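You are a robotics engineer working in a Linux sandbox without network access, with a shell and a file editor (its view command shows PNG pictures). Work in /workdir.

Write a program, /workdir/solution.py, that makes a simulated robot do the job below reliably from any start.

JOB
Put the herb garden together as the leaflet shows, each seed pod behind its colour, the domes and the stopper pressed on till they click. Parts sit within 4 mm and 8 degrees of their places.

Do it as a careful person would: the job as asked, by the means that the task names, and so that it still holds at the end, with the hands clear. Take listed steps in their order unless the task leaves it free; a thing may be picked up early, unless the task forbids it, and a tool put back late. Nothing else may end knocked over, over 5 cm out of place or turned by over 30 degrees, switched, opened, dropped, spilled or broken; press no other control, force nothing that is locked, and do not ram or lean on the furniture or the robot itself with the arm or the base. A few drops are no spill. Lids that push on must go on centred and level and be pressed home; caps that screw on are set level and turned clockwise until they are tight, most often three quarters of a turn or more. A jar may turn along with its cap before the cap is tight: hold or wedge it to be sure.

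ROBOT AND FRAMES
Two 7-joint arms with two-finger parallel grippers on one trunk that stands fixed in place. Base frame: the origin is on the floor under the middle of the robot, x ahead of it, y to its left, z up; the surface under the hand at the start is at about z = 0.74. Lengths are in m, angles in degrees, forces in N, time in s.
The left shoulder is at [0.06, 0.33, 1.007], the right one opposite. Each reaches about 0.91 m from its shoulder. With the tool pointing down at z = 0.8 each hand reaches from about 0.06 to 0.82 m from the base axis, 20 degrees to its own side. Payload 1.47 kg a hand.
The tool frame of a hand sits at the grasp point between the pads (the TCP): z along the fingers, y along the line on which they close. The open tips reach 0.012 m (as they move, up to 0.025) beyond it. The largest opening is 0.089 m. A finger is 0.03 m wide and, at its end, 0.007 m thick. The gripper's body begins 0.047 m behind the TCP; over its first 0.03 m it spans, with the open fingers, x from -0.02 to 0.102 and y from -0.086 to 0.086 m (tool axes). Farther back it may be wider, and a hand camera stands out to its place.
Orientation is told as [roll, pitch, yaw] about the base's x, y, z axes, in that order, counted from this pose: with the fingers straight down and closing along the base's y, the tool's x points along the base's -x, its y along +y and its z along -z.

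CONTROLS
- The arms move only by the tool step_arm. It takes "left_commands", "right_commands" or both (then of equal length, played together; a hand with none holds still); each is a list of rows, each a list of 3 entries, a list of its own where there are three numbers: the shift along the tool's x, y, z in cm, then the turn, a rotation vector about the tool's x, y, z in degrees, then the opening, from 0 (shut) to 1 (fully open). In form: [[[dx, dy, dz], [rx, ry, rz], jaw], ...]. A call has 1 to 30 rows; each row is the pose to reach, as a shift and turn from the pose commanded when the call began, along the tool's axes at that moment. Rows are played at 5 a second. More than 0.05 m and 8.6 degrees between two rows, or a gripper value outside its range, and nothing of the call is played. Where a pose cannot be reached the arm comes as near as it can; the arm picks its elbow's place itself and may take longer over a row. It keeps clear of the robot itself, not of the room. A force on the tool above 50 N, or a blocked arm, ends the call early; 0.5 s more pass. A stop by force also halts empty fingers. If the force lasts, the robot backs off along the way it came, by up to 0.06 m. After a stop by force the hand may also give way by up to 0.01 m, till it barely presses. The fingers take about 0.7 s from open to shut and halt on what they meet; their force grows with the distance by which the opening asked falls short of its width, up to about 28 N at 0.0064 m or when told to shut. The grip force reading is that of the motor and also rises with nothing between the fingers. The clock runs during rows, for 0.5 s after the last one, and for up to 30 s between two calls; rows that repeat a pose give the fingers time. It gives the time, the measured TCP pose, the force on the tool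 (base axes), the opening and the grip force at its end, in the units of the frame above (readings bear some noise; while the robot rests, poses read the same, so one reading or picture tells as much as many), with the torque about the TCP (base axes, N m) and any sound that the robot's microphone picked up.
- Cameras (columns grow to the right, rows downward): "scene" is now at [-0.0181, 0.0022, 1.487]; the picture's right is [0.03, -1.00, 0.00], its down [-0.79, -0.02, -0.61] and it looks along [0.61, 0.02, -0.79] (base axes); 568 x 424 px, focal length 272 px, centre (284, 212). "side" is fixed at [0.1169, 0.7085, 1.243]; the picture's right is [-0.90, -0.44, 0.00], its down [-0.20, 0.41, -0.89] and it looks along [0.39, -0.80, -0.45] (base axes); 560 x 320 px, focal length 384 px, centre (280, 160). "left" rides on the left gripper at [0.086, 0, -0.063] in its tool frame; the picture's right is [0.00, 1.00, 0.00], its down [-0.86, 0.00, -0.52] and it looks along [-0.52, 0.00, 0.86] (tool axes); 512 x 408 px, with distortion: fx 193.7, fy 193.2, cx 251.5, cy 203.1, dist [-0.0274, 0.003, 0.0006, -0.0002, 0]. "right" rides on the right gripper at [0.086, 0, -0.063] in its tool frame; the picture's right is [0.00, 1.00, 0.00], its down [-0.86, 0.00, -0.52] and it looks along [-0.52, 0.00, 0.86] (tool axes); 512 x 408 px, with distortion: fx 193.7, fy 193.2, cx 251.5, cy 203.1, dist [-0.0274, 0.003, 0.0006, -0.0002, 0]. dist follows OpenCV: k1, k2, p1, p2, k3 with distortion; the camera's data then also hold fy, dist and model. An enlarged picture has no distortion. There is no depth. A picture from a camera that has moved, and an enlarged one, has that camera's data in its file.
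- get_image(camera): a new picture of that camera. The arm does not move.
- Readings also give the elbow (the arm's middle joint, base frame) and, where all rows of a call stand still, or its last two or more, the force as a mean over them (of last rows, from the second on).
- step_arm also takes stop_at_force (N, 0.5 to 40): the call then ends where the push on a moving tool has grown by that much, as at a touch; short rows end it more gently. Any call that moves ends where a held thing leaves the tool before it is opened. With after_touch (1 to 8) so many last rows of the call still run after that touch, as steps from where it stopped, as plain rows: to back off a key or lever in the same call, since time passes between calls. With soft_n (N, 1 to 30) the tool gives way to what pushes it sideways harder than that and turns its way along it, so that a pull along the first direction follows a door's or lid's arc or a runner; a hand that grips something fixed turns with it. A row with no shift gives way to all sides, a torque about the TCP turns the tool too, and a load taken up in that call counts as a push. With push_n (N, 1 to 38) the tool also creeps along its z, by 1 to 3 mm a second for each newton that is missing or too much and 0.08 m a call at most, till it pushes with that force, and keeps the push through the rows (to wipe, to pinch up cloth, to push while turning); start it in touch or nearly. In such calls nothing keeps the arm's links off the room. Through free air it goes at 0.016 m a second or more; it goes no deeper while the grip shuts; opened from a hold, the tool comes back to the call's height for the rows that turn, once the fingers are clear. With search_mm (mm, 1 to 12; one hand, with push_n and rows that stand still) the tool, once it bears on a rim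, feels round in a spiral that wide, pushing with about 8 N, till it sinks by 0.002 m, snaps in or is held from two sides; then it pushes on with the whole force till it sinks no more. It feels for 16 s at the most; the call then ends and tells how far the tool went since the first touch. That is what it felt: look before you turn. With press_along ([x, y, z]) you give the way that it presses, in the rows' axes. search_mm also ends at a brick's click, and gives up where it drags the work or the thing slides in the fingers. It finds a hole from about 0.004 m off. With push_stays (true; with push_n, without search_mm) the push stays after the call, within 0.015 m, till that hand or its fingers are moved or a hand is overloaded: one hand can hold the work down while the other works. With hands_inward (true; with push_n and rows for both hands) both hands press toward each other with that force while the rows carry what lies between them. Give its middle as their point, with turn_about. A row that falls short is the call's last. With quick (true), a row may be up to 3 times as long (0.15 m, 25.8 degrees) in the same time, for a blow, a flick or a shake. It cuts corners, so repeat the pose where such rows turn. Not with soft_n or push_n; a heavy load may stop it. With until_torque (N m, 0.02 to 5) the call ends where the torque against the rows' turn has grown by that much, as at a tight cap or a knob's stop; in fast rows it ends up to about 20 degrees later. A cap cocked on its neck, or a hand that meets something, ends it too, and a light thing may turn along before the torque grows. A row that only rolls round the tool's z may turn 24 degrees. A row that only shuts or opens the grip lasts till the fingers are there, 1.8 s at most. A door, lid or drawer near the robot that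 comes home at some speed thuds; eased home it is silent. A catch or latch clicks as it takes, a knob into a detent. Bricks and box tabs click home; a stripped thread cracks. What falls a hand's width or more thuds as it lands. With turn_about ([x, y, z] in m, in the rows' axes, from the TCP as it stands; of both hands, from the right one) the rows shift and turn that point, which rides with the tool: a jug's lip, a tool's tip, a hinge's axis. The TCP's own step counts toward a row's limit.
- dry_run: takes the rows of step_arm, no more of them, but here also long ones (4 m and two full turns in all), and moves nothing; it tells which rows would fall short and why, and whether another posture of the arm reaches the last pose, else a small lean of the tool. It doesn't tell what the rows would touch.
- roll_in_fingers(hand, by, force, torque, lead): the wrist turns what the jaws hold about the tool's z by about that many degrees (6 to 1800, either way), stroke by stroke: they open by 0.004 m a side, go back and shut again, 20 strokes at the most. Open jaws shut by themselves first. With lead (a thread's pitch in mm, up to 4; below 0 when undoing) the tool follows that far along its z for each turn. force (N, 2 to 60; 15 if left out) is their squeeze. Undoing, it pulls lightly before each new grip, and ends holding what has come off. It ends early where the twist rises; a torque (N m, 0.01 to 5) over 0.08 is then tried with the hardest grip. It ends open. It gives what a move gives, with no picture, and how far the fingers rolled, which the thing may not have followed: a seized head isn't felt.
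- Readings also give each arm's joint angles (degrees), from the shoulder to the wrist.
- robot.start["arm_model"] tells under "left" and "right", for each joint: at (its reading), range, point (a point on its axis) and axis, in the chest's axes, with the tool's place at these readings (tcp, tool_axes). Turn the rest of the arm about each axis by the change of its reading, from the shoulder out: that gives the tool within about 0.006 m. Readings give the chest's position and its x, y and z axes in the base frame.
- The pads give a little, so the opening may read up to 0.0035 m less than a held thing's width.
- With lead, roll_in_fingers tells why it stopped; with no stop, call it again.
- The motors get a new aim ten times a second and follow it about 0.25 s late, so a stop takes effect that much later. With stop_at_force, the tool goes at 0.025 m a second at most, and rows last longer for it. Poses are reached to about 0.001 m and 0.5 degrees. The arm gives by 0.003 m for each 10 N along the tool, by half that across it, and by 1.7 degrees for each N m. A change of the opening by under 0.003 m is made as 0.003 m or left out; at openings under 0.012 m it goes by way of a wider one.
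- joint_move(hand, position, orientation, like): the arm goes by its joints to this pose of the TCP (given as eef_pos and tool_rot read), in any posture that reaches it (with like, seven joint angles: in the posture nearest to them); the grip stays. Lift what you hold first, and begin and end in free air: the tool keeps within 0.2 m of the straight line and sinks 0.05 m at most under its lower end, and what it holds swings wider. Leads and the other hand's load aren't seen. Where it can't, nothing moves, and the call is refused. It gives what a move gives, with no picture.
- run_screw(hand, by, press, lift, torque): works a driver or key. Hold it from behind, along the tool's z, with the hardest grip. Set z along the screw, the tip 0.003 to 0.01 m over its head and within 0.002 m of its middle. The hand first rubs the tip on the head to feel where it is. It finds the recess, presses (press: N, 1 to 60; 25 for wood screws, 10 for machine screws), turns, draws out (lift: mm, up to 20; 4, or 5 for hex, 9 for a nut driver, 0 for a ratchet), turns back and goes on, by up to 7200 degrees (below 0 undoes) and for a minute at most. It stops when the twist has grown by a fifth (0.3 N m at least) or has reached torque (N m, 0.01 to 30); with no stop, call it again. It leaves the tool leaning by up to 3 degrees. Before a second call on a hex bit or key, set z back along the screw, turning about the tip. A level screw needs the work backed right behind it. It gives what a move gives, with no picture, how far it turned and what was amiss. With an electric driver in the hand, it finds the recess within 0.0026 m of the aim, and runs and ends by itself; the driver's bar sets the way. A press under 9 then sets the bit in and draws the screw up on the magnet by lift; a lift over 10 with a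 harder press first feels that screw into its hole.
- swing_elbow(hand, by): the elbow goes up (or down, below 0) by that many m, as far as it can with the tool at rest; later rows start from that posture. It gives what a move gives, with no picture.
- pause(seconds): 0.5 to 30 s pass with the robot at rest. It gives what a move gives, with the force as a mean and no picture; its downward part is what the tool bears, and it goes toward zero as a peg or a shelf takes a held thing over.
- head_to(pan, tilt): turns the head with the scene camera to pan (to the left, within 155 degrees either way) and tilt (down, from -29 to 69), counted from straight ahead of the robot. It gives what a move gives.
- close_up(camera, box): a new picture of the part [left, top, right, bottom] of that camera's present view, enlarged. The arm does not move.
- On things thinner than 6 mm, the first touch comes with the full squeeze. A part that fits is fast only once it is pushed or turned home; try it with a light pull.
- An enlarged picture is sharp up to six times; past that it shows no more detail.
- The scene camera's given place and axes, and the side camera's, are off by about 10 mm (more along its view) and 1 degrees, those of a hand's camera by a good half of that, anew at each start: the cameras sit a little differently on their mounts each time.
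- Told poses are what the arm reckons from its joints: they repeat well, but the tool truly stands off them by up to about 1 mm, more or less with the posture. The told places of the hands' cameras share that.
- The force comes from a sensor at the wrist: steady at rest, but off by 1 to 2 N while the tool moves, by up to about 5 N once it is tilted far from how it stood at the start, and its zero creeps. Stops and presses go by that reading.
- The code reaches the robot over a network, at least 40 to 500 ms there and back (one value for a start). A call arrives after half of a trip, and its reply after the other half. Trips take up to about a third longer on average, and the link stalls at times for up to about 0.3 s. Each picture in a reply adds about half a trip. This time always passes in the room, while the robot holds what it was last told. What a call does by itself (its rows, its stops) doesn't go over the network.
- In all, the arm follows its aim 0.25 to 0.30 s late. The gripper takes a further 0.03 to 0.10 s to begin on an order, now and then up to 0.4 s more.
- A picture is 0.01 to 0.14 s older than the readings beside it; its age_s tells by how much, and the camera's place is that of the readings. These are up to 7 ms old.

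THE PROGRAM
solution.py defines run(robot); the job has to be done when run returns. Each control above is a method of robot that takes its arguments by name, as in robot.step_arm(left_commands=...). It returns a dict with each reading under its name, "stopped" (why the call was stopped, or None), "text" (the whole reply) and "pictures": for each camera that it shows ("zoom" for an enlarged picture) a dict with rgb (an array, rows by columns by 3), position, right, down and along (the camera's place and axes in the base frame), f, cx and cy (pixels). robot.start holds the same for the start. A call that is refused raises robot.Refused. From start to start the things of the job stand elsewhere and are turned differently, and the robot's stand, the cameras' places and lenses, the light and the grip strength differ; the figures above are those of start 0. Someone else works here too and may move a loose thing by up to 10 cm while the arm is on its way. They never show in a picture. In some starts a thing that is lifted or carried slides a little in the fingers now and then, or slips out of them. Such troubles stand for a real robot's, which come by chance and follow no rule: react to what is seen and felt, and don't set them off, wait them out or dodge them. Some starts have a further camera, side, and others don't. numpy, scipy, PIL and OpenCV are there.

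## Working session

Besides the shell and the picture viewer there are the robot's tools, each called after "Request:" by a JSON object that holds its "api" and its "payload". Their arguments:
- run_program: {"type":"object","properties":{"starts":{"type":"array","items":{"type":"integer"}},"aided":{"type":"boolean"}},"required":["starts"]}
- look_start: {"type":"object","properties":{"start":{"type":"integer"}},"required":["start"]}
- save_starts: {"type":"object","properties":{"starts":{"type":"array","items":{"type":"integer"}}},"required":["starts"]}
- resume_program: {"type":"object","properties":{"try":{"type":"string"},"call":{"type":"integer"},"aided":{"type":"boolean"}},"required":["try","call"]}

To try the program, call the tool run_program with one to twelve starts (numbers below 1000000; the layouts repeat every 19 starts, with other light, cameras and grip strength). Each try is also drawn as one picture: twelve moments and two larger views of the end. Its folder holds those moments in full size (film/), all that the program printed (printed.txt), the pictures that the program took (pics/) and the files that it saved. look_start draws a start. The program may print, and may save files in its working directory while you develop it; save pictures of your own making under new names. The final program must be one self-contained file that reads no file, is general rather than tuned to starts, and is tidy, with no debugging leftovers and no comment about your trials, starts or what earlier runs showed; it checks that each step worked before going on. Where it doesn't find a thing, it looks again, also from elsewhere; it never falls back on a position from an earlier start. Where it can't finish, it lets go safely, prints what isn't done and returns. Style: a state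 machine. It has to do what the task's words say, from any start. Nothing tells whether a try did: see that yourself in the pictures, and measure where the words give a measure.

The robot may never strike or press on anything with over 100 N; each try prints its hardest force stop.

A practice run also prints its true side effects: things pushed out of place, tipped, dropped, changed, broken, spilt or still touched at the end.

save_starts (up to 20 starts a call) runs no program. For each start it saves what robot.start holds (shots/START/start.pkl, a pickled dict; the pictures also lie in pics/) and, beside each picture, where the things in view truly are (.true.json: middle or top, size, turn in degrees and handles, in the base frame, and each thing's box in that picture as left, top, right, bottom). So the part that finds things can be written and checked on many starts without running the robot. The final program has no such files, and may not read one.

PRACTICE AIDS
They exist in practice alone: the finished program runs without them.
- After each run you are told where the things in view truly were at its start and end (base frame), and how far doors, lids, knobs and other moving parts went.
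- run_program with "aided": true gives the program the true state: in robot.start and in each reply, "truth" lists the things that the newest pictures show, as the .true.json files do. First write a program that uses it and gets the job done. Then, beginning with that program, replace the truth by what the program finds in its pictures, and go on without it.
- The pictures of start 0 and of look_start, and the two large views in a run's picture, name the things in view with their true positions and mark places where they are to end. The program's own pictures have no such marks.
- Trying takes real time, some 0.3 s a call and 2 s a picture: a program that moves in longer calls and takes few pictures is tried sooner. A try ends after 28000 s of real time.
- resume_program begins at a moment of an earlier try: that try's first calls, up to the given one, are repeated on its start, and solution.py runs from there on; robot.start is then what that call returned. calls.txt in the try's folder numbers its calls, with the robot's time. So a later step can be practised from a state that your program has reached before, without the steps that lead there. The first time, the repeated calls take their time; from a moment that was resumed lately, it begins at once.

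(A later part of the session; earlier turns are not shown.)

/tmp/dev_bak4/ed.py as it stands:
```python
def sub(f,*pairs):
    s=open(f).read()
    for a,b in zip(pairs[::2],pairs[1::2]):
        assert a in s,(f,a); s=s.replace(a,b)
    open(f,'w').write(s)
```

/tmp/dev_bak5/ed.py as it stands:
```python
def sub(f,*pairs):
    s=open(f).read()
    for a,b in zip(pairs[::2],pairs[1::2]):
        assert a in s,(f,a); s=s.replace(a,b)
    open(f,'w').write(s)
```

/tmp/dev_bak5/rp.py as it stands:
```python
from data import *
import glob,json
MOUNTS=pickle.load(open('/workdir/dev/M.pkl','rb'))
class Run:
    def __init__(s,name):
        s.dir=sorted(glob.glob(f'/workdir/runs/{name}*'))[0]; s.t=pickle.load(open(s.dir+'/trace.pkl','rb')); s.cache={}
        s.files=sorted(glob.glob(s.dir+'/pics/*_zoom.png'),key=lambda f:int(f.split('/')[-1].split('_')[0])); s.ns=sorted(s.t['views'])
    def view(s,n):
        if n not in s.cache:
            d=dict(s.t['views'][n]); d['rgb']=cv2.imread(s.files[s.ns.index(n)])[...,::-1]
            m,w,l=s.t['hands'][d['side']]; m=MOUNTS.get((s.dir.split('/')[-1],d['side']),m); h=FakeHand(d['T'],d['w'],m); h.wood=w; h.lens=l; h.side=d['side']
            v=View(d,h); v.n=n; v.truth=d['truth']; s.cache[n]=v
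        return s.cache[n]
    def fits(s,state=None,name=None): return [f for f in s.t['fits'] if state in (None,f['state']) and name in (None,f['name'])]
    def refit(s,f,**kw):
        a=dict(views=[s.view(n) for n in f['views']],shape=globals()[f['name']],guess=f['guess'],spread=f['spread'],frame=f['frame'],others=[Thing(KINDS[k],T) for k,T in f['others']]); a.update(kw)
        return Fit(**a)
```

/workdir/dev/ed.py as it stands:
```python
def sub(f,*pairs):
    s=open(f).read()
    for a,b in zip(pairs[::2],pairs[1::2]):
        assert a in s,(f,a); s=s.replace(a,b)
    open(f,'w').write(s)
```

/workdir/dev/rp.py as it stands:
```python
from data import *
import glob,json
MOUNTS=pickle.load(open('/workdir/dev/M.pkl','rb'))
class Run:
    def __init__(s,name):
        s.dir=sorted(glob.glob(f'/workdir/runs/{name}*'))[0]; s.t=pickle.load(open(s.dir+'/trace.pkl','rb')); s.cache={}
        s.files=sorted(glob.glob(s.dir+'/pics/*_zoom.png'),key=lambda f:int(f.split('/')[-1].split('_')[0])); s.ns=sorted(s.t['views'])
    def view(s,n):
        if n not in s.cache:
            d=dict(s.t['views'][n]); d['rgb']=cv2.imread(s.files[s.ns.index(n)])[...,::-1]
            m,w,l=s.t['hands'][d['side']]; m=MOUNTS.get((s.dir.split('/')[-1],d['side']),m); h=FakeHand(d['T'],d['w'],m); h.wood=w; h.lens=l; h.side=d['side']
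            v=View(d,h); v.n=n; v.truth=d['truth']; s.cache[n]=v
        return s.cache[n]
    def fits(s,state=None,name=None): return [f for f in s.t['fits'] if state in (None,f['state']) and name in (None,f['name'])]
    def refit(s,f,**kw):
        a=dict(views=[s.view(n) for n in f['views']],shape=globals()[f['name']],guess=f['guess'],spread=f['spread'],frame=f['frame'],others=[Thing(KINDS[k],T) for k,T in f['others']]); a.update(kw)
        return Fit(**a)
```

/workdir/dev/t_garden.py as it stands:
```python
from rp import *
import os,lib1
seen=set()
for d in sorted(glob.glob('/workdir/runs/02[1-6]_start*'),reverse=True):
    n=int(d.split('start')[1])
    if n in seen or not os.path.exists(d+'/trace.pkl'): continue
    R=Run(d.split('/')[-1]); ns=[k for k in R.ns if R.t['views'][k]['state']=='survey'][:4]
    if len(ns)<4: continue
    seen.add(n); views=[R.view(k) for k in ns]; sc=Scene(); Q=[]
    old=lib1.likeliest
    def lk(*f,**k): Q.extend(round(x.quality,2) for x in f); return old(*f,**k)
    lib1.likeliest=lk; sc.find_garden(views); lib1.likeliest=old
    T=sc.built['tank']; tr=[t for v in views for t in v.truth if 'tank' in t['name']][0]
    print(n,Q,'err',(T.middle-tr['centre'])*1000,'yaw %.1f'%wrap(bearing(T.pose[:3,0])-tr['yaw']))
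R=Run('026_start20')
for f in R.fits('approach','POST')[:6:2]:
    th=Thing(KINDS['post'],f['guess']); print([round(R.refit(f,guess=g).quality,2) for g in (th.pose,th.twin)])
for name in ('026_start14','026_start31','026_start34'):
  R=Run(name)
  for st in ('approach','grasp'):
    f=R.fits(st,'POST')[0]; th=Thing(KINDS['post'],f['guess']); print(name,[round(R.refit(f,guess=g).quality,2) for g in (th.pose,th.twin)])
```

```bash
cd /workdir/dev; python - <<'E'
from ed import sub
sub('t_garden.py',"ns=[k for k in R.ns if R.t['views'][k]['state']=='survey'][:4]","n0=min(k for k in R.ns if R.t['views'][k]['state']=='approach'); ns=[k for k in R.ns if k<n0 and R.t['views'][k]['T'][2,3]>1.09 and R.t['views'][k]['f']<400][-4:]",
"'/workdir/runs/02[1-6]_start*'","'/workdir/runs/02[1-3]_start*'")
E
python t_garden.py
```

```text
7 [0.54, 0.4] err [ 0.69 -0.15  0.  ] yaw -0.0
18 [0.57, 0.42] err [0.68 1.75 0.  ] yaw -0.3
10 [0.51, 0.41] err [-0.6  -1.21  0.  ] yaw -0.5
6 [0.55, 0.46] err [ 1.11 -2.08  0.  ] yaw -0.0
5 [0.5, 0.4] err [ 1.51 -0.38  0.  ] yaw -0.2
4 [0.59, 0.42] err [ 1.05  0.2  -0.  ] yaw -0.3
3 [0.59, 0.45] err [-0.24  1.4  -0.  ] yaw -0.2
2 [0.62, 0.49] err [ 0.34 -2.85  0.  ] yaw 0.2
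14 [0.56, 0.43] err [ 0.04 -0.39 -0.  ] yaw 0.2
1 [0.56, 0.39] err [-0.63  2.19  0.  ] yaw 0.9
0 [0.64, 0.46] err [-1.16  0.77  0.  ] yaw 0.1
[0.5, 0.92]
[0.51, 0.89]
[0.55, 0.93]
026_start14 [0.88, 0.54]
026_start14 [0.74, 0.4]
026_start31 [0.78, 0.5]
026_start31 [0.68, 0.42]
026_start34 [0.87, 0.48]
026_start34 [0.8, 0.47]
```

Request:
{"api": "run_program", "payload": {"starts": [14,20,27,30,32,34,36,40], "aided": true}}

```text
start 14: the program ran to its end; ended at 857 s after 446 calls; force stops 0; side effects: none; picture: runs/029_start14/film.png
truly, at the start (base frame, m): herb garden tank middle [0.665, 0.029, 0.775], turned -162.0 degrees; filter cartridge middle [0.735, 0.431, 0.77], turned -87.0 degrees; grow deck middle [0.63, 0.292, 0.76], turned 3.0 degrees; net basket middle [0.508, 0.418, 0.766], turned -87.0 degrees; basil seed pod middle [0.491, -0.283, 0.772], turned -94.0 degrees; net basket middle [0.584, 0.423, 0.766], turned -87.0 degrees; chive seed pod middle [0.499, -0.158, 0.772], turned -94.0 degrees; net basket middle [0.66, 0.427, 0.766], turned -87.0 degrees; thyme seed pod middle [0.495, -0.22, 0.772], turned -94.0 degrees; lamp post middle [0.607, -0.373, 0.752], turned -94.0 degrees; grow lamp middle [0.643, -0.284, 0.761], turned 176.0 degrees; sprouting dome middle [0.743, -0.172, 0.761], turned -94.0 degrees; sprouting dome middle [0.666, -0.166, 0.761], turned -94.0 degrees; sprouting dome middle [0.576, -0.16, 0.761], turned -94.0 degrees; filler stopper middle [0.559, -0.315, 0.755], turned -94.0 degrees; brown parts tray middle [0.627, 0.347, 0.747], turned -87.0 degrees
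truly, at the end (base frame, m): herb garden tank middle [0.671, 0.03, 0.775], turned -162.0 degrees; filter cartridge middle [0.71, 0.032, 0.774], turned -158.0 degrees; grow deck middle [0.666, 0.043, 0.818], turned -162.0 degrees; net basket middle [0.591, 0.029, 0.804], turned -128.0 degrees; basil seed pod middle [0.733, 0.075, 0.814], turned -61.0 degrees; net basket middle [0.663, 0.051, 0.804], turned -128.0 degrees; chive seed pod middle [0.663, 0.051, 0.814], turned -74.0 degrees; net basket middle [0.734, 0.075, 0.804], turned -116.0 degrees; thyme seed pod middle [0.592, 0.029, 0.814], turned -76.0 degrees; lamp post middle [0.69, -0.025, 0.865], turned -162.0 degrees; grow lamp middle [0.676, 0.019, 0.948], turned -162.0 degrees; sprouting dome middle [0.591, 0.029, 0.834], turned -76.0 degrees; sprouting dome middle [0.663, 0.051, 0.834], turned -89.0 degrees; sprouting dome middle [0.734, 0.075, 0.834], turned -74.0 degrees; filler stopper middle [0.569, -0.022, 0.817], turned -91.0 degrees
[128] basil basket: the part is not where it was
[394] refused joint_move it found no way there; nothing moved
[394] refused joint_move it found no way there; nothing moved
[394] refused joint_move it found no way there; nothing moved
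[441] The herb garden is put together.

start 20: the program ran to its end; ended at 654 s after 413 calls; force stops 0; side effects: none; picture: runs/029_start20/film.png
truly, at the start (base frame, m): herb garden tank middle [0.504, 0.152, 0.775], turned 22.0 degrees; filter cartridge middle [0.649, 0.527, 0.77], turned -88.0 degrees; grow deck middle [0.541, 0.39, 0.76], turned 2.0 degrees; net basket middle [0.422, 0.519, 0.766], turned -88.0 degrees; basil seed pod middle [0.411, -0.224, 0.772], turned -85.0 degrees; net basket middle [0.498, 0.522, 0.766], turned -88.0 degrees; chive seed pod middle [0.4, -0.099, 0.772], turned -85.0 degrees; net basket middle [0.574, 0.524, 0.766], turned -88.0 degrees; thyme seed pod middle [0.406, -0.161, 0.772], turned -85.0 degrees; lamp post middle [0.54, -0.294, 0.752], turned -85.0 degrees; grow lamp middle [0.562, -0.201, 0.761], turned -175.0 degrees; sprouting dome middle [0.643, -0.074, 0.761], turned -85.0 degrees; sprouting dome middle [0.566, -0.081, 0.761], turned -85.0 degrees; sprouting dome middle [0.476, -0.089, 0.761], turned -85.0 degrees; filler stopper middle [0.483, -0.245, 0.755], turned -85.0 degrees; brown parts tray middle [0.53, -0.183, 0.747], turned -85.0 degrees
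truly, at the end (base frame, m): herb garden tank middle [0.509, 0.153, 0.775], turned 22.0 degrees; filter cartridge middle [0.472, 0.147, 0.773], turned -142.0 degrees; grow deck middle [0.514, 0.14, 0.818], turned 22.0 degrees; net basket middle [0.518, 0.13, 0.804], turned -141.0 degrees; basil seed pod middle [0.448, 0.104, 0.814], turned -62.0 degrees; net basket middle [0.448, 0.103, 0.804], turned -141.0 degrees; chive seed pod middle [0.519, 0.13, 0.814], turned -65.0 degrees; net basket middle [0.588, 0.158, 0.804], turned -125.0 degrees; thyme seed pod middle [0.589, 0.158, 0.814], turned -48.0 degrees; lamp post middle [0.488, 0.208, 0.865], turned 22.0 degrees; grow lamp middle [0.505, 0.164, 0.948], turned 22.0 degrees; sprouting dome middle [0.588, 0.158, 0.834], turned -62.0 degrees; sprouting dome middle [0.518, 0.13, 0.834], turned -62.0 degrees; sprouting dome middle [0.448, 0.103, 0.834], turned -63.0 degrees; filler stopper middle [0.606, 0.21, 0.817], turned 28.0 degrees; brown parts tray middle [0.539, 0.445, 0.747], turned -88.0 degrees
[362] post: the part does not go in
[411] The herb garden is put together.

start 27: the program ran to its end; ended at 692 s after 429 calls; force stops 0; side effects: none; picture: runs/029_start27/film.png
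truly, at the start (base frame, m): herb garden tank middle [0.559, -0.004, 0.775], turned 173.0 degrees; filter cartridge middle [0.643, 0.341, 0.77], turned -88.0 degrees; grow deck middle [0.536, 0.204, 0.76], turned 2.0 degrees; net basket middle [0.416, 0.333, 0.766], turned -88.0 degrees; basil seed pod middle [0.412, -0.446, 0.772], turned -82.0 degrees; net basket middle [0.492, 0.335, 0.766], turned -88.0 degrees; chive seed pod middle [0.395, -0.322, 0.772], turned -82.0 degrees; net basket middle [0.568, 0.338, 0.766], turned -88.0 degrees; thyme seed pod middle [0.404, -0.383, 0.772], turned -82.0 degrees; lamp post middle [0.544, -0.51, 0.752], turned -82.0 degrees; grow lamp middle [0.562, -0.416, 0.761], turned -172.0 degrees; sprouting dome middle [0.643, -0.277, 0.761], turned 104.0 degrees; sprouting dome middle [0.56, -0.296, 0.761], turned -82.0 degrees; sprouting dome middle [0.471, -0.308, 0.761], turned -82.0 degrees; filler stopper middle [0.485, -0.464, 0.755], turned -82.0 degrees; brown parts tray middle [0.534, 0.259, 0.747], turned -88.0 degrees
truly, at the end (base frame, m): herb garden tank middle [0.566, -0.005, 0.775], turned 171.0 degrees; filter cartridge middle [0.602, -0.019, 0.773], turned -7.0 degrees; grow deck middle [0.568, 0.008, 0.818], turned 172.0 degrees; net basket middle [0.495, 0.028, 0.804], turned -127.0 degrees; basil seed pod middle [0.642, 0.007, 0.814], turned 15.0 degrees; net basket middle [0.569, 0.017, 0.804], turned -157.0 degrees; chive seed pod middle [0.568, 0.017, 0.814], turned -120.0 degrees; net basket middle [0.643, 0.007, 0.804], turned -111.0 degrees; thyme seed pod middle [0.495, 0.029, 0.814], turned -28.0 degrees; lamp post middle [0.557, -0.063, 0.865], turned 171.0 degrees; grow lamp middle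 [0.564, -0.017, 0.948], turned 171.0 degrees; sprouting dome middle [0.569, 0.017, 0.834], turned 125.0 degrees; sprouting dome middle [0.643, 0.007, 0.834], turned -45.0 degrees; sprouting dome middle [0.495, 0.028, 0.834], turned -45.0 degrees; filler stopper middle [0.453, -0.006, 0.817], turned 16.0 degrees; brown parts tray middle [0.529, -0.399, 0.747], turned -82.0 degrees
[365] refused joint_move it found no way there; nothing moved
[412] lamp: the part does not go in
[426] The herb garden is put together.

start 30: the program ran to its end; ended at 788 s after 412 calls; force stops 0; side effects: none; picture: runs/029_start30/film.png
truly, at the start (base frame, m): herb garden tank middle [0.508, 0.042, 0.775], turned 142.0 degrees; filter cartridge middle [0.619, 0.428, 0.77], turned -88.0 degrees; grow deck middle [0.511, 0.292, 0.76], turned 2.0 degrees; net basket middle [0.392, 0.421, 0.766], turned -88.0 degrees; basil seed pod middle [0.406, -0.306, 0.772], turned -90.0 degrees; net basket middle [0.468, 0.424, 0.766], turned -88.0 degrees; chive seed pod middle [0.405, -0.181, 0.772], turned -90.0 degrees; net basket middle [0.544, 0.426, 0.766], turned -88.0 degrees; thyme seed pod middle [0.405, -0.243, 0.772], turned -90.0 degrees; lamp post middle [0.528, -0.388, 0.752], turned -90.0 degrees; grow lamp middle [0.558, -0.296, 0.761], turned -180.0 degrees; sprouting dome middle [0.649, -0.177, 0.761], turned -90.0 degrees; sprouting dome middle [0.572, -0.177, 0.761], turned -90.0 degrees; sprouting dome middle [0.463, -0.181, 0.761], turned -24.0 degrees; filler stopper middle [0.476, -0.334, 0.755], turned -90.0 degrees; brown parts tray middle [0.528, -0.276, 0.747], turned -90.0 degrees
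truly, at the end (base frame, m): herb garden tank middle [0.512, 0.044, 0.775], turned 141.0 degrees; filter cartridge middle [0.537, 0.014, 0.773], turned -38.0 degrees; grow deck middle [0.521, 0.055, 0.818], turned 141.0 degrees; net basket middle [0.468, 0.11, 0.804], turned -127.0 degrees; basil seed pod middle [0.584, 0.015, 0.814], turned -38.0 degrees; net basket middle [0.585, 0.016, 0.804], turned -122.0 degrees; chive seed pod middle [0.527, 0.062, 0.814], turned -113.0 degrees; net basket middle [0.527, 0.062, 0.804], turned -127.0 degrees; thyme seed pod middle [0.468, 0.11, 0.814], turned -54.0 degrees; lamp post middle [0.475, -0.001, 0.865], turned 141.0 degrees; grow lamp middle [0.504, 0.035, 0.948], turned 141.0 degrees; sprouting dome middle [0.468, 0.11, 0.834], turned -54.0 degrees; sprouting dome middle [0.527, 0.062, 0.834], turned -68.0 degrees; sprouting dome middle [0.585, 0.016, 0.834], turned -19.0 degrees; filler stopper middle [0.414, 0.101, 0.817], turned -7.0 degrees; brown parts tray middle [0.51, 0.347, 0.747], turned -88.0 degrees
[410] The herb garden is put together.

start 32: the program ran to its end; ended at 1546 s after 709 calls; force stops 0; side effects: none; picture: runs/029_start32/film.png
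truly, at the start (base frame, m): herb garden tank middle [0.523, -0.053, 0.775], turned 35.0 degrees; filter cartridge middle [0.648, 0.331, 0.77], turned -89.0 degrees; grow deck middle [0.537, 0.197, 0.76], turned 1.0 degrees; net basket middle [0.421, 0.329, 0.766], turned -89.0 degrees; basil seed pod middle [0.401, -0.403, 0.772], turned -88.0 degrees; net basket middle [0.497, 0.329, 0.766], turned -89.0 degrees; chive seed pod middle [0.396, -0.278, 0.772], turned -88.0 degrees; net basket middle [0.573, 0.33, 0.766], turned -89.0 degrees; thyme seed pod middle [0.398, -0.34, 0.772], turned -88.0 degrees; lamp post middle [0.526, -0.48, 0.752], turned -88.0 degrees; grow lamp middle [0.552, -0.388, 0.761], turned -178.0 degrees; sprouting dome middle [0.64, -0.265, 0.761], turned -88.0 degrees; sprouting dome middle [0.563, -0.268, 0.761], turned -88.0 degrees; sprouting dome middle [0.473, -0.272, 0.761], turned -88.0 degrees; filler stopper middle [0.472, -0.428, 0.755], turned -88.0 degrees; brown parts tray middle [0.521, -0.368, 0.747], turned -88.0 degrees
truly, at the end (base frame, m): herb garden tank middle [0.524, -0.052, 0.775], turned 35.0 degrees; filter cartridge middle [0.489, -0.068, 0.773], turned -145.0 degrees; grow deck middle [0.531, -0.063, 0.818], turned 35.0 degrees; net basket middle [0.535, -0.045, 0.839], turned -79.0 degrees; basil seed pod middle [0.401, -0.403, 0.772], turned -88.0 degrees; net basket middle [0.476, -0.115, 0.804], turned -129.0 degrees; chive seed pod middle [0.396, -0.278, 0.772], turned -88.0 degrees; net basket middle [0.543, -0.074, 0.826], turned -122.0 degrees; thyme seed pod middle [0.398, -0.34, 0.772], turned -88.0 degrees; lamp post middle [0.526, -0.48, 0.752], turned -88.0 degrees; grow lamp middle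 [0.552, -0.388, 0.761], turned -178.0 degrees; sprouting dome middle [0.64, -0.265, 0.761], turned -88.0 degrees; sprouting dome middle [0.563, -0.268, 0.761], turned -88.0 degrees; sprouting dome middle [0.473, -0.272, 0.761], turned -88.0 degrees; filler stopper middle [0.472, -0.428, 0.755], turned -88.0 degrees; brown parts tray middle [0.521, -0.368, 0.747], turned -88.0 degrees
[135] call 135 joint_move heard None stopped stopped (left hand): the held thing left the tool; the commanded pose is now the measured one
[135] basil basket: the part slipped out of the fingers
[183] call 183 joint_move heard None stopped stopped (left hand): the held thing left the tool; the commanded pose is now the measured one
[183] chive basket: the part slipped out of the fingers
[199] chive basket: the part is not in sight
[225] chive basket: the part is not in sight
[251] chive basket: the part is not in sight
[289] chive basket: the part is not in sight
[327] chive basket: the part is not in sight
[365] chive basket: the part is not in sight
[403] chive basket: the part is not in sight
[441] chive basket: the part is not in sight
[479] chive basket: the part is not in sight
[517] chive basket: the part is not in sight
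[555] chive basket: the part is not in sight
[593] chive basket: the part is not in sight
[631] chive basket: the part is not in sight
[669] chive basket: the part is not in sight
[707] chive basket: the part is not in sight
[707] Not done: chive basket, thyme basket, basil pod, chive pod, thyme pod, basil dome, chive dome, thyme dome, stopper, post, lamp

start 34: the program ran to its end; ended at 696 s after 447 calls; force stops 0; side effects: none; picture: runs/029_start34/film.png
truly, at the start (base frame, m): herb garden tank middle [0.602, -0.02, 0.775], turned 17.0 degrees; filter cartridge middle [0.682, 0.427, 0.77], turned -86.0 degrees; grow deck middle [0.579, 0.288, 0.76], turned 4.0 degrees; net basket middle [0.456, 0.413, 0.766], turned -86.0 degrees; basil seed pod middle [0.47, -0.329, 0.772], turned -88.0 degrees; net basket middle [0.531, 0.418, 0.766], turned -86.0 degrees; chive seed pod middle [0.466, -0.204, 0.772], turned -88.0 degrees; net basket middle [0.607, 0.423, 0.766], turned -86.0 degrees; thyme seed pod middle [0.468, -0.266, 0.772], turned -88.0 degrees; lamp post middle [0.595, -0.407, 0.752], turned -88.0 degrees; grow lamp middle [0.622, -0.315, 0.761], turned -178.0 degrees; sprouting dome middle [0.728, -0.209, 0.761], turned 76.0 degrees; sprouting dome middle [0.614, -0.19, 0.761], turned -115.0 degrees; sprouting dome middle [0.528, -0.218, 0.761], turned 78.0 degrees; filler stopper middle [0.541, -0.355, 0.755], turned -88.0 degrees; brown parts tray middle [0.591, -0.295, 0.747], turned -88.0 degrees
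truly, at the end (base frame, m): herb garden tank middle [0.61, -0.015, 0.775], turned 17.0 degrees; filter cartridge middle [0.573, -0.018, 0.773], turned -159.0 degrees; grow deck middle [0.613, -0.028, 0.818], turned 17.0 degrees; net basket middle [0.544, -0.059, 0.804], turned -145.0 degrees; basil seed pod middle [0.544, -0.059, 0.814], turned -71.0 degrees; net basket middle [0.688, -0.015, 0.804], turned -114.0 degrees; chive seed pod middle [0.616, -0.037, 0.814], turned -60.0 degrees; net basket middle [0.616, -0.037, 0.804], turned -129.0 degrees; thyme seed pod middle [0.688, -0.015, 0.814], turned -72.0 degrees; lamp post middle [0.594, 0.042, 0.865], turned -163.0 degrees; grow lamp middle [0.607, -0.003, 0.948], turned 17.0 degrees; sprouting dome middle [0.688, -0.015, 0.834], turned 63.0 degrees; sprouting dome middle [0.544, -0.059, 0.834], turned -98.0 degrees; sprouting dome middle [0.616, -0.037, 0.834], turned 100.0 degrees; filler stopper middle [0.712, 0.034, 0.817], turned -96.0 degrees; brown parts tray middle [0.575, 0.342, 0.747], turned -86.0 degrees
[377] refused joint_move it found no way there; nothing moved
[377] refused joint_move it found no way there; nothing moved
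[377] refused joint_move it found no way there; nothing moved
[404] lamp: the part is not where it was
[442] The herb garden is put together.

start 36: the program ran to its end; ended at 708 s after 434 calls; force stops 0; side effects: none; picture: runs/029_start36/film.png
truly, at the start (base frame, m): herb garden tank middle [0.528, 0.089, 0.775], turned 2.0 degrees; filter cartridge middle [0.643, 0.46, 0.77], turned -91.0 degrees; grow deck middle [0.529, 0.33, 0.76], turned -1.0 degrees; net basket middle [0.416, 0.465, 0.766], turned -91.0 degrees; basil seed pod middle [0.41, -0.255, 0.772], turned -90.0 degrees; net basket middle [0.492, 0.463, 0.766], turned -91.0 degrees; chive seed pod middle [0.41, -0.13, 0.772], turned -90.0 degrees; net basket middle [0.568, 0.462, 0.766], turned -91.0 degrees; thyme seed pod middle [0.41, -0.192, 0.772], turned -90.0 degrees; lamp post middle [0.532, -0.337, 0.752], turned -90.0 degrees; grow lamp middle [0.562, -0.246, 0.761], turned 180.0 degrees; sprouting dome middle [0.654, -0.127, 0.761], turned -90.0 degrees; sprouting dome middle [0.587, -0.114, 0.761], turned -148.0 degrees; sprouting dome middle [0.487, -0.127, 0.761], turned -90.0 degrees; filler stopper middle [0.48, -0.283, 0.755], turned -90.0 degrees; brown parts tray middle [0.532, -0.225, 0.747], turned -90.0 degrees
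truly, at the end (base frame, m): herb garden tank middle [0.536, 0.093, 0.775], turned 4.0 degrees; filter cartridge middle [0.499, 0.098, 0.773], turned -160.0 degrees; grow deck middle [0.537, 0.079, 0.818], turned 4.0 degrees; net basket middle [0.612, 0.073, 0.804], turned -147.0 degrees; basil seed pod middle [0.537, 0.067, 0.814], turned -71.0 degrees; net basket middle [0.461, 0.064, 0.804], turned -103.0 degrees; chive seed pod middle [0.611, 0.072, 0.814], turned -57.0 degrees; net basket middle [0.537, 0.068, 0.804], turned -132.0 degrees; thyme seed pod middle [0.461, 0.064, 0.814], turned -87.0 degrees; lamp post middle [0.532, 0.151, 0.865], turned -176.0 degrees; grow lamp middle [0.536, 0.105, 0.948], turned 4.0 degrees; sprouting dome middle [0.612, 0.073, 0.834], turned -71.0 degrees; sprouting dome middle [0.537, 0.068, 0.834], turned -70.0 degrees; sprouting dome middle [0.461, 0.064, 0.834], turned -71.0 degrees; filler stopper middle [0.646, 0.117, 0.817], turned -132.0 degrees; brown parts tray middle [0.53, 0.385, 0.747], turned -91.0 degrees
[67] filter: the fingers met something on their way down
[120] deck: the part rests another way than it seemed
[432] The herb garden is put together.

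start 40: the program ran to its end; ended at 672 s after 437 calls; force stops 0; side effects: none; picture: runs/029_start40/film.png
truly, at the start (base frame, m): herb garden tank middle [0.529, 0.104, 0.775], turned 166.0 degrees; filter cartridge middle [0.633, 0.459, 0.77], turned -94.0 degrees; grow deck middle [0.512, 0.334, 0.76], turned -4.0 degrees; net basket middle [0.406, 0.475, 0.766], turned -94.0 degrees; basil seed pod middle [0.409, -0.255, 0.772], turned -90.0 degrees; net basket middle [0.482, 0.469, 0.766], turned -94.0 degrees; chive seed pod middle [0.41, -0.13, 0.772], turned -90.0 degrees; net basket middle [0.558, 0.464, 0.766], turned -94.0 degrees; thyme seed pod middle [0.41, -0.192, 0.772], turned -90.0 degrees; lamp post middle [0.531, -0.337, 0.752], turned -90.0 degrees; grow lamp middle [0.561, -0.246, 0.761], turned 180.0 degrees; sprouting dome middle [0.654, -0.127, 0.761], turned -90.0 degrees; sprouting dome middle [0.577, -0.127, 0.761], turned -90.0 degrees; sprouting dome middle [0.499, -0.138, 0.761], turned -22.0 degrees; filler stopper middle [0.479, -0.283, 0.755], turned -90.0 degrees; brown parts tray middle [0.531, -0.225, 0.747], turned -90.0 degrees
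truly, at the end (base frame, m): herb garden tank middle [0.536, 0.102, 0.775], turned 165.0 degrees; filter cartridge middle [0.572, 0.084, 0.774], turned -110.0 degrees; grow deck middle [0.54, 0.115, 0.818], turned 165.0 degrees; net basket middle [0.47, 0.144, 0.804], turned -139.0 degrees; basil seed pod middle [0.615, 0.105, 0.814], turned -36.0 degrees; net basket middle [0.542, 0.124, 0.804], turned -166.0 degrees; chive seed pod middle [0.542, 0.124, 0.814], turned -93.0 degrees; net basket middle [0.615, 0.105, 0.804], turned -120.0 degrees; thyme seed pod middle [0.47, 0.143, 0.814], turned -57.0 degrees; lamp post middle [0.521, 0.045, 0.865], turned 165.0 degrees; grow lamp middle [0.533, 0.09, 0.951], turned 165.0 degrees; sprouting dome middle [0.47, 0.144, 0.834], turned -49.0 degrees; sprouting dome middle [0.542, 0.124, 0.834], turned -57.0 degrees; sprouting dome middle [0.615, 0.105, 0.834], turned 17.0 degrees; filler stopper middle [0.424, 0.113, 0.817], turned -123.0 degrees; brown parts tray middle [0.518, 0.389, 0.747], turned -94.0 degrees
[96] deck: the fingers met something on their way down
[381] refused joint_move it found no way there; nothing moved
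[434] The herb garden is put together.
```

```bash
cd /workdir/runs; grep -n "stock\|==\|^[a-z]" 029_start36/log.txt | head -12 | cut -c1-420; grep -A8 "== deck" 029_start36/log.txt | head -24 | cut -c1-140; echo; sed -n '/== basil basket/,/\[199/p' 029_start32/log.txt | grep -v "survey  " | cut -c1-200; echo; sed -n '/== lamp/,$p' 029_start40/log.txt | cut -c1-140 | tail -16
```

```text
52:    stock tank[527  91 775]t0 deck[528 330 760]t0 lamp[ 562 -246  761]t0 post[ 532 -337  752]t90 filter[643 461 770]t0 basket[492 464 766]t0 basket[416 466 766]t0 basket[568 462 766]t0 basil[ 410 -255  772]t0 chive[ 410 -130  773]t0 thyme[ 410 -192  773]t0 stopper[ 479 -283  755]t0 dome[ 487 -127  761]t0 dome[ 586 -115  761]t0 dome[ 654 -128  761]t0 ['thyme', 'basil', 'chive']
54:  == filter left at [643.07 460.78 770.44] heading -15 lean 0
59:filter: the fingers met something on their way down
79:    stock tank[527  91 775]t0 deck[528 330 760]t0 lamp[ 562 -246  761]t0 post[ 532 -337  752]t90 basket[492 464 766]t0 basket[416 466 766]t0 basket[568 462 766]t0 basil[ 410 -255  772]t0 chive[ 410 -130  773]t0 thyme[ 410 -192  773]t0 stopper[ 479 -283  755]t0 dome[ 487 -127  761]t0 dome[ 586 -115  761]t0 dome[ 654 -128  761]t0 filter[624 483 770]t0 ['thyme', 'basil', 'chive']
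81:  == filter left at [624.33 483.33 769.74] heading 0 lean 0
111:  == deck left at [527.94 330.04 759.83] heading -1 lean -10
115:deck: the part rests another way than it seemed
118:  == deck left at [527.95 329.44 759.38] heading -1 lean 0
143:  == thyme basket left at [492.03 464.13 766.06] heading 30 lean 0
164:  == basil basket left at [567.88 462.27 766.07] heading 135 lean 0
185:  == chive basket left at [415.64 465.64 765.92] heading 45 lean 0
209:  == thyme pod left at [ 409.57 -191.78  772.78] heading -105 lean 0
  == deck left at [527.94 330.04 759.83] heading -1 lean -10
    120 approach DECK    q0.39 n391 d[-0.12 -0.67 -0.4   0.    0.   -0.06]
    120 approach DECK    q0.39 n390 d[-0.16 -0.51 -0.23 -0.41 -0.11 -0.12]
    120 approach DECK    q0.84 n371 d[ 0.01 -0.6  -0.45  0.    0.   -0.06]
deck: the part rests another way than it seemed
[120 216s cpu47] recover
[120 216s cpu47] choose
  == deck left at [527.95 329.44 759.38] heading -1 lean 0
    123 approach DECK    q0.87 n388 d[ 0.13  0.38 -0.    0.    0.    0.03]
    123 approach DECK    q0.87 n388 d[ 0.1   0.32  0.09  0.23 -0.09  0.05]
    123 approach DECK    q0.44 n387 d[ 0.12  0.47 -0.1   0.    0.    0.04]
    125 grasp    lower False -> -0.1 F[-0.1 -0.4 -0.2]
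    126 grasp    DECK    q0.76 n309 d[-0.16 -0.12 -0.1   0.    0.   -0.  ]
    126 grasp    DECK    q0.76 n309 d[-0.18 -0.11 -0.09  0.   -0.06 -0.01]
    126 grasp    DECK    q0.39 n318 d[ 0.56 -0.07 -0.3   0.    0.    0.01]
    128 grasp    lift True dF[ 0.2  0.3 -1.7]

  == basil basket left at [572.68 330.51 765.58] heading -15 lean 0
    128 approach BASKET  q0.57 n322 d[ 0.08 -0.64  0.19  0.   -0.    0.  ]
    128 approach BASKET  q0.56 n321 d[ 0.07 -0.67  0.21 -0.09  0.11  0.  ]
    128 approach BASKET  q0.26 n146 d[-4.4   2.74 -0.45  0.    0.    0.  ]
    130 grasp    lower False -> -0.6 F[ 0.3 -0.1 -0.2]
    131 grasp    BASKET  q0.47 n336 d[ 0.22  0.11  0.2  -0.    0.    0.  ]
    131 grasp    BASKET  q0.50 n335 d[-0.09  0.16  0.14  0.07  0.6   0.  ]
    131 grasp    BASKET  q0.25 n159 d[-4.28 -3.12 -0.19  0.    0.    0.  ]
    133 grasp    lift True dF[-0.2  0.1 -0.6]
    call 133 width 37.2
call 135 joint_move heard None stopped stopped (left hand): the held thing left the tool; the commanded pose is now the measured one
basil basket: the part slipped out of the fingers
[135 289s cpu46] recover
[137 293s cpu46] survey
    stock tank[523 -52 775]t0 lamp[ 553 -387  762]t0 post[ 527 -481  752]t90 basket[497 329 766]t0 basket[421 328 766]t0 basil[ 401 -402  773]t0 chive[ 397 -277  773]t0 thyme[ 399 -339  773]t0 stopper
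[151 317s cpu51] choose
  == basil basket left at [496.81 329.2  766.09] heading -30 lean 0
    156 approach BASKET  q0.55 n322 d[ 0.1  -0.07 -0.57  0.    0.    0.  ]
    156 approach BASKET  q0.55 n322 d[ 0.05 -0.03 -0.6   0.09  0.11  0.  ]
    156 approach BASKET  q0.24 n146 d[-2.64  3.41  0.37  0.   -0.    0.  ]
    158 grasp    lower False -> 0.3 F[ 0.  -0.4 -0.3]
    159 grasp    BASKET  q0.47 n331 d[-0.16 -0.09  0.3  -0.    0.    0.  ]
    159 grasp    BASKET  q0.51 n330 d[-0.4   0.07  0.27  0.32  0.46  0.  ]
    159 grasp    BASKET  q0.22 n164 d[-3.97  0.47  1.44  0.    0.    0.  ]
    161 grasp    lift True dF[-0.3  0.2 -0.3]
    call 161 width 38.4
    call 164 place heading -70 lean -0 [ 46.  29.   1.  86.  -1.  64. -23.]
    165 align    BASKET  q0.52 n307 d[ 0.92 -0.18  0.55  0.01  0.17  0.  ]
    165 align    BASKET  q0.57 n306 d[ 1.4  -0.18  1.34 -0.05  1.13  0.02]
    165 align    DECK    q0.66 n326 d[ 0.81 -0.32  0.26  0.    0.    0.28]
    168 align    BASKET  q0.59 n304 d[-0.25  0.16 -0.11  0.01  0.15  0.02]
    168 align    BASKET  q0.61 n305 d[-0.02  0.16  0.3   0.03  0.73  0.01]
    168 align    DECK    q0.65 n520 d[ 0.68 -0.27  0.14  0.    0.    0.24]
    170 insert   lower True -> 7.1 F[ 0.3 -0.3  0.3]
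    173 check    BASKET  q0.62 n330 d[ 0.14  0.22 -0.12 -0.01 -0.15  0.  ]
    173 check    BASKET  q0.62 n330 d[ 0.16  0.23 -0.13  0.01 -0.17  0.  ]
[173 365s cpu54] choose
  == chive basket left at [420.67 328.   766.14] heading -15 lean 0
    176 approach BASKET  q0.55 n322 d[ 0.07  0.32 -0.31  0.   -0.    0.  ]
    176 approach BASKET  q0.56 n322 d[ 0.02  0.35 -0.31  0.08  0.2   0.  ]
    176 approach BASKET  q0.25 n146 d[-5.77 -0.31 -0.15  0.    0.    0.  ]
    178 grasp    lower False -> -0.1 F[ 0.2  0.  -0.3]
    179 grasp    BASKET  q0.49 n336 d[ 0.08 -0.17  0.03  0.    0.    0.  ]
    179 grasp    BASKET  q0.50 n331 d[-0.25 -0.01 -0.1   0.39  0.46  0.  ]
    179 grasp    BASKET  q0.23 n165 d[-3.24  0.72  1.46  0.    0.    0.  ]
    181 grasp    lift True dF[ 0.2 -0.2  0.2]
    call 181 width 37.2
call 183 joint_move heard None stopped stopped (left hand): the held thing left the tool; the commanded pose is now the measured one
chive basket: the part slipped out of the fingers
[183 386s cpu55] recover
[185 390s cpu55] survey
    stock tank[523 -52 775]t0 lamp[ 553 -387  762]t0 post[ 527 -481  752]t90 basil[ 401 -402  773]t0 chive[ 397 -277  773]t0 thyme[ 399 -339  773]t0 stopper[ 473 -428  755]t0 dome[ 640 -264  761]t0 do
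[199 414s cpu61] choose

    419 align    POST    q0.81 n72 d[ 0.    0.18  0.11 -0.01 -0.24 -0.07]
    422 align    LAMP    q0.76 n173 d[-0.09 -0.35 -0.95 -0.    0.02  0.05]
    422 align    LAMP    q0.84 n174 d[-0.19 -0.14 -1.7   0.48  2.44 -0.53]
    422 align    POST    q0.87 n148 d[ 0.69 -0.19 -0.    0.01  0.12 -0.02]
    424 align    LAMP    q0.83 n176 d[-0.19 -0.09  0.12  0.09  0.   -0.01]
    424 align    LAMP    q0.83 n174 d[-0.23 -0.1   0.05  0.19 -0.04 -0.01]
    424 align    POST    q0.87 n242 d[ 0.65 -0.2   0.   -0.08  0.    0.04]
    426 insert   lower True -> 17.2 F[ 0.3 -0.2 -1.2]
    428 insert   press 5 idle[ 0.7 -0.1 -1.3] moved[ 0.3 -0.1 -4.9] F[-0.5  0.2  0.5]
    429 insert   lower True -> 12.0 F[ 0.   0.3 -0.3]
    431 insert   press 5 idle[ 0.7 -0.1 -1.3] moved[ 0.1  0.  -2.8] F[0.4 0.1 0.3]
    434 check    LAMP    q0.77 n171 d[ 0.53  2.08  1.02 -1.81 -0.12  0.59]
    434 check    LAMP    q0.78 n169 d[ 0.62  2.07  1.31 -1.98  0.03  0.66]
[434 667s cpu86] choose
[434 667s cpu86] finish
The herb garden is put together.
```

```bash
cd /workdir/runs; for s in 14 20 27 30 34 36 40; do echo "-- $s"; sed -n '/== post/,/== lamp/p' 029_start$s/log.txt | grep "feel.*lower\|insert\|check\|place head" | cut -c1-130; done; sed -n '/== lamp/,$p' 029_start27/log.txt | cut -c1-140 | grep -v approach | head -30
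```

```text
-- 14
    call 399 place heading -72 lean -50 [ 4. 58. 11. 41. 40. 90. 79.]
    402 feel     lower True -> 17.8 F[ 0.1 -0.6 -0.1]
    410 insert   lower True -> 48.6 F[ 0.2 -0.8 -0.7]
    412 insert   press 5 idle[ 0.1 -0.1 -0.8] moved[  0.1  -0.9 -23.2] F[ 0.1 -0.5 -0.8]
    413 insert   lower True -> 9.8 F[ 0.3 -0.4  0.5]
    416 check    POST    q0.71 n106 d[ 0.89 -0.02 -0.64  0.88  0.23  0.01]
    416 check    POST    q0.72 n106 d[ 0.88  0.18 -0.69  1.07  0.28 -0.18]
-- 20
    call 346 place heading 113 lean -40 [  4. -18.  -4. 141.  48.  51.  83.]
    349 feel     lower True -> 17.6 F[-0.9  0.1 -1.2]
    359 insert   lower True -> 43.0 F[-1.1  0.3 -0.6]
    361 insert   press 5 idle[-1.   0.2 -1.8] moved[-0.5  0.3 -0.1] F[-1.3  0.  -0.4]
    362 insert   lift True dF[0.  0.  0.1]
    call 365 place heading 111 lean -38 [  3. -17.  -4. 139.  44.  53.  84.]
    368 feel     lower True -> 11.6 F[-1.2  0.2 -0.6]
    373 feel     lower True -> 17.2 F[-1.   0.2 -0.8]
    385 insert   lower True -> 8.2 F[-0.5  0.2 -0.8]
    388 check    POST    q0.68 n123 d[-1.03  0.13 -0.61 -0.03 -0.2   0.03]
    388 check    POST    q0.72 n130 d[-1.8   2.26  4.58  0.97  0.14  0.07]
-- 27
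    call 368 place heading -97 lean -60 [  3.   9.   5. 121.  73.  60.  59.]
    371 feel     lower True -> 14.7 F[-1.3 -1.5  6.5]
    381 insert   lower True -> 47.9 F[-1.4 -1.3  5.4]
    383 insert   press 5 idle[-1.5 -1.3  5.4] moved[  0.6   0.  -11.5] F[-1.3 -1.3  5.3]
    384 insert   lower True -> 8.9 F[-1.2 -1.3  6.1]
    387 check    POST    q0.77 n107 d[-0.13 -0.69 -0.91  1.4  -0.01 -0.05]
    387 check    POST    q0.77 n108 d[-0.05 -0.69 -1.17  1.69 -0.04 -0.5 ]
-- 30
    call 368 place heading -128 lean -45 [ 47. -12.  -5. 143.  59.   7. 114.]
    371 feel     lower True -> 15.9 F[-0.9 -1.8 -0.7]
    383 insert   lower True -> 48.1 F[-0.9 -1.7 -1.1]
    385 insert   press 5 idle[-0.6 -1.6 -1. ] moved[  1.    0.2 -23.5] F[-0.7 -1.4 -1.3]
    386 insert   lower True -> 9.5 F[-1.  -1.4 -0.6]
    389 check    POST    q0.77 n108 d[ 0.05 -0.51 -0.17  0.62 -0.6   0.01]
    389 check    POST    q0.77 n107 d[ 0.19 -0.31 -0.17  0.86 -0.76 -0.02]
-- 34
    call 382 place heading -73 lean -45 [14. 32.  6. 81. 44. 72. 76.]
    385 feel     lower True -> 17.3 F[0.1 0.3 0.3]
    397 insert   lower True -> 9.2 F[0.  0.  0.9]
    400 check    POST    q0.67 n124 d[-0.12  0.45  0.87  0.45  0.31  0.03]
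    400 check    POST    q0.74 n123 d[ 0.88 -1.29  1.27 -2.33 -0.96  0.01]
-- 36
    call 384 place heading -87 lean -45 [27. 22.  9. 98. 51. 46. 89.]
    387 feel     lower True -> 11.5 F[-1.1  1.4 -2.7]
    392 feel     lower True -> 11.5 F[-1.2  1.3 -2.1]
    397 feel     lower True -> 13.2 F[-0.9  1.4 -2.1]
    407 insert   lower True -> 5.5 F[-1.   2.  -2.3]
    410 check    POST    q0.67 n122 d[ 0.13  0.13  1.24 -1.36 -0.15 -0.01]
    410 check    POST    q0.71 n123 d[ 0.28 -1.6   1.42 -2.18 -0.22  0.1 ]
-- 40
    call 384 place heading -105 lean -45 [ 21.   3.  10. 123.  61.  34.  89.]
    387 feel     lower True -> 11.9 F[0.9 0.5 2.5]
    392 feel     lower True -> 14.1 F[0.8 0.6 2. ]
    400 insert   lower True -> 49.4 F[0.8 0.7 0.7]
    402 insert   press 5 idle[0.6 1.3 1. ] moved[-0.4 -0.2 -9.2] F[0.5 1.1 1.1]
    403 insert   lower True -> 10.2 F[0.7 0.7 1.8]
    406 check    POST    q0.68 n104 d[-0.49 -0.08 -0.36 -0.83  0.9  -0.04]
    406 check    POST    q0.65 n103 d[-1.27 -3.95 -0.13 -4.71  1.8  -0.3 ]
  == lamp right at [ 561.46 -416.56  761.64] heading -82 lean 0
    393 grasp    lower False -> 0.1 F[-0.5 -0.3  0.1]
    394 grasp    LAMP    q0.50 n123 d[ 0.31 -0.06  0.57  0.    0.    0.07]
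    394 grasp    LAMP    q0.77 n127 d[0.23 0.29 0.11 0.92 0.09 0.07]
    394 grasp    LAMP    q0.38 n203 d[ 0.35  0.42 -0.62  0.    0.   -0.1 ]
    396 grasp    lift True dF[ 0.1  0.1 -1.4]
    call 396 width 36.0
    call 399 place heading -99 lean 1 [ 28.  18.   0.  83.  -1.  80. 128.]
    400 align    LAMP    q0.40 n151 d[ 8.32  0.97 -6.56 -0.02  0.01  0.06]
    400 align    LAMP    q0.41 n130 d[ 4.49  0.38 -7.13 -0.22 -8.09 -0.35]
    400 align    POST    q0.77 n69 d[ 0.07  0.34 -0.08  0.39  0.01 -0.01]
    403 align    LAMP    q0.51 n167 d[-2.56 -0.6  -6.56 -0.09  0.01 -0.16]
    403 align    LAMP    q0.57 n164 d[-2.43 -0.37 -6.24 -0.    4.38 -0.1 ]
    403 align    POST    q0.72 n202 d[ 0.29 -0.24  1.43 -0.99  0.17  0.16]
    405 align    LAMP    q0.56 n164 d[ 0.27 -0.03 -0.07 -0.01 -0.03 -0.23]
    405 align    LAMP    q0.76 n155 d[-3.31 -1.08 -3.45 -0.19 -6.03  0.02]
    405 align    POST    q0.58 n312 d[ 0.23 -0.3   0.   -0.49  0.23  0.04]
    407 align    LAMP    q0.80 n144 d[ 0.02  0.03  0.03 -0.02 -0.08  0.03]
    407 align    LAMP    q0.80 n145 d[ 0.    0.06  0.04 -0.09 -0.14  0.05]
    407 align    POST    q0.62 n452 d[-0.05 -1.39 -0.    0.03  0.06  0.12]
    409 insert   lower True -> 24.0 F[-0.2  0.2 -0.7]
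    411 insert   press 5 idle[-0.3 -0.4 -1.2] moved[-0.2  0.6 -1.1] F[-0.2  0.6 -0.3]
    412 insert   lift True dF[0.2 1.3 0. ]
lamp: the part does not go in
[412 670s cpu76] recover
    call 415 place heading -99 lean -1 [ 28.  17.   0.  82.   0.  81. 127.]
    416 align    LAMP    q0.47 n144 d[-2.37  0.07 -3.84  0.15 -0.09 -0.05]
    416 align    LAMP    q0.73 n137 d[-2.1   0.15 -0.89  0.26 -2.51 -0.09]
    416 align    POST    q0.72 n81 d[ 0.15  0.23 -0.16  0.34 -0.12  0.01]
    419 align    LAMP    q0.84 n124 d[ 0.77 -0.32  0.48 -0.05  0.06 -0.07]
```

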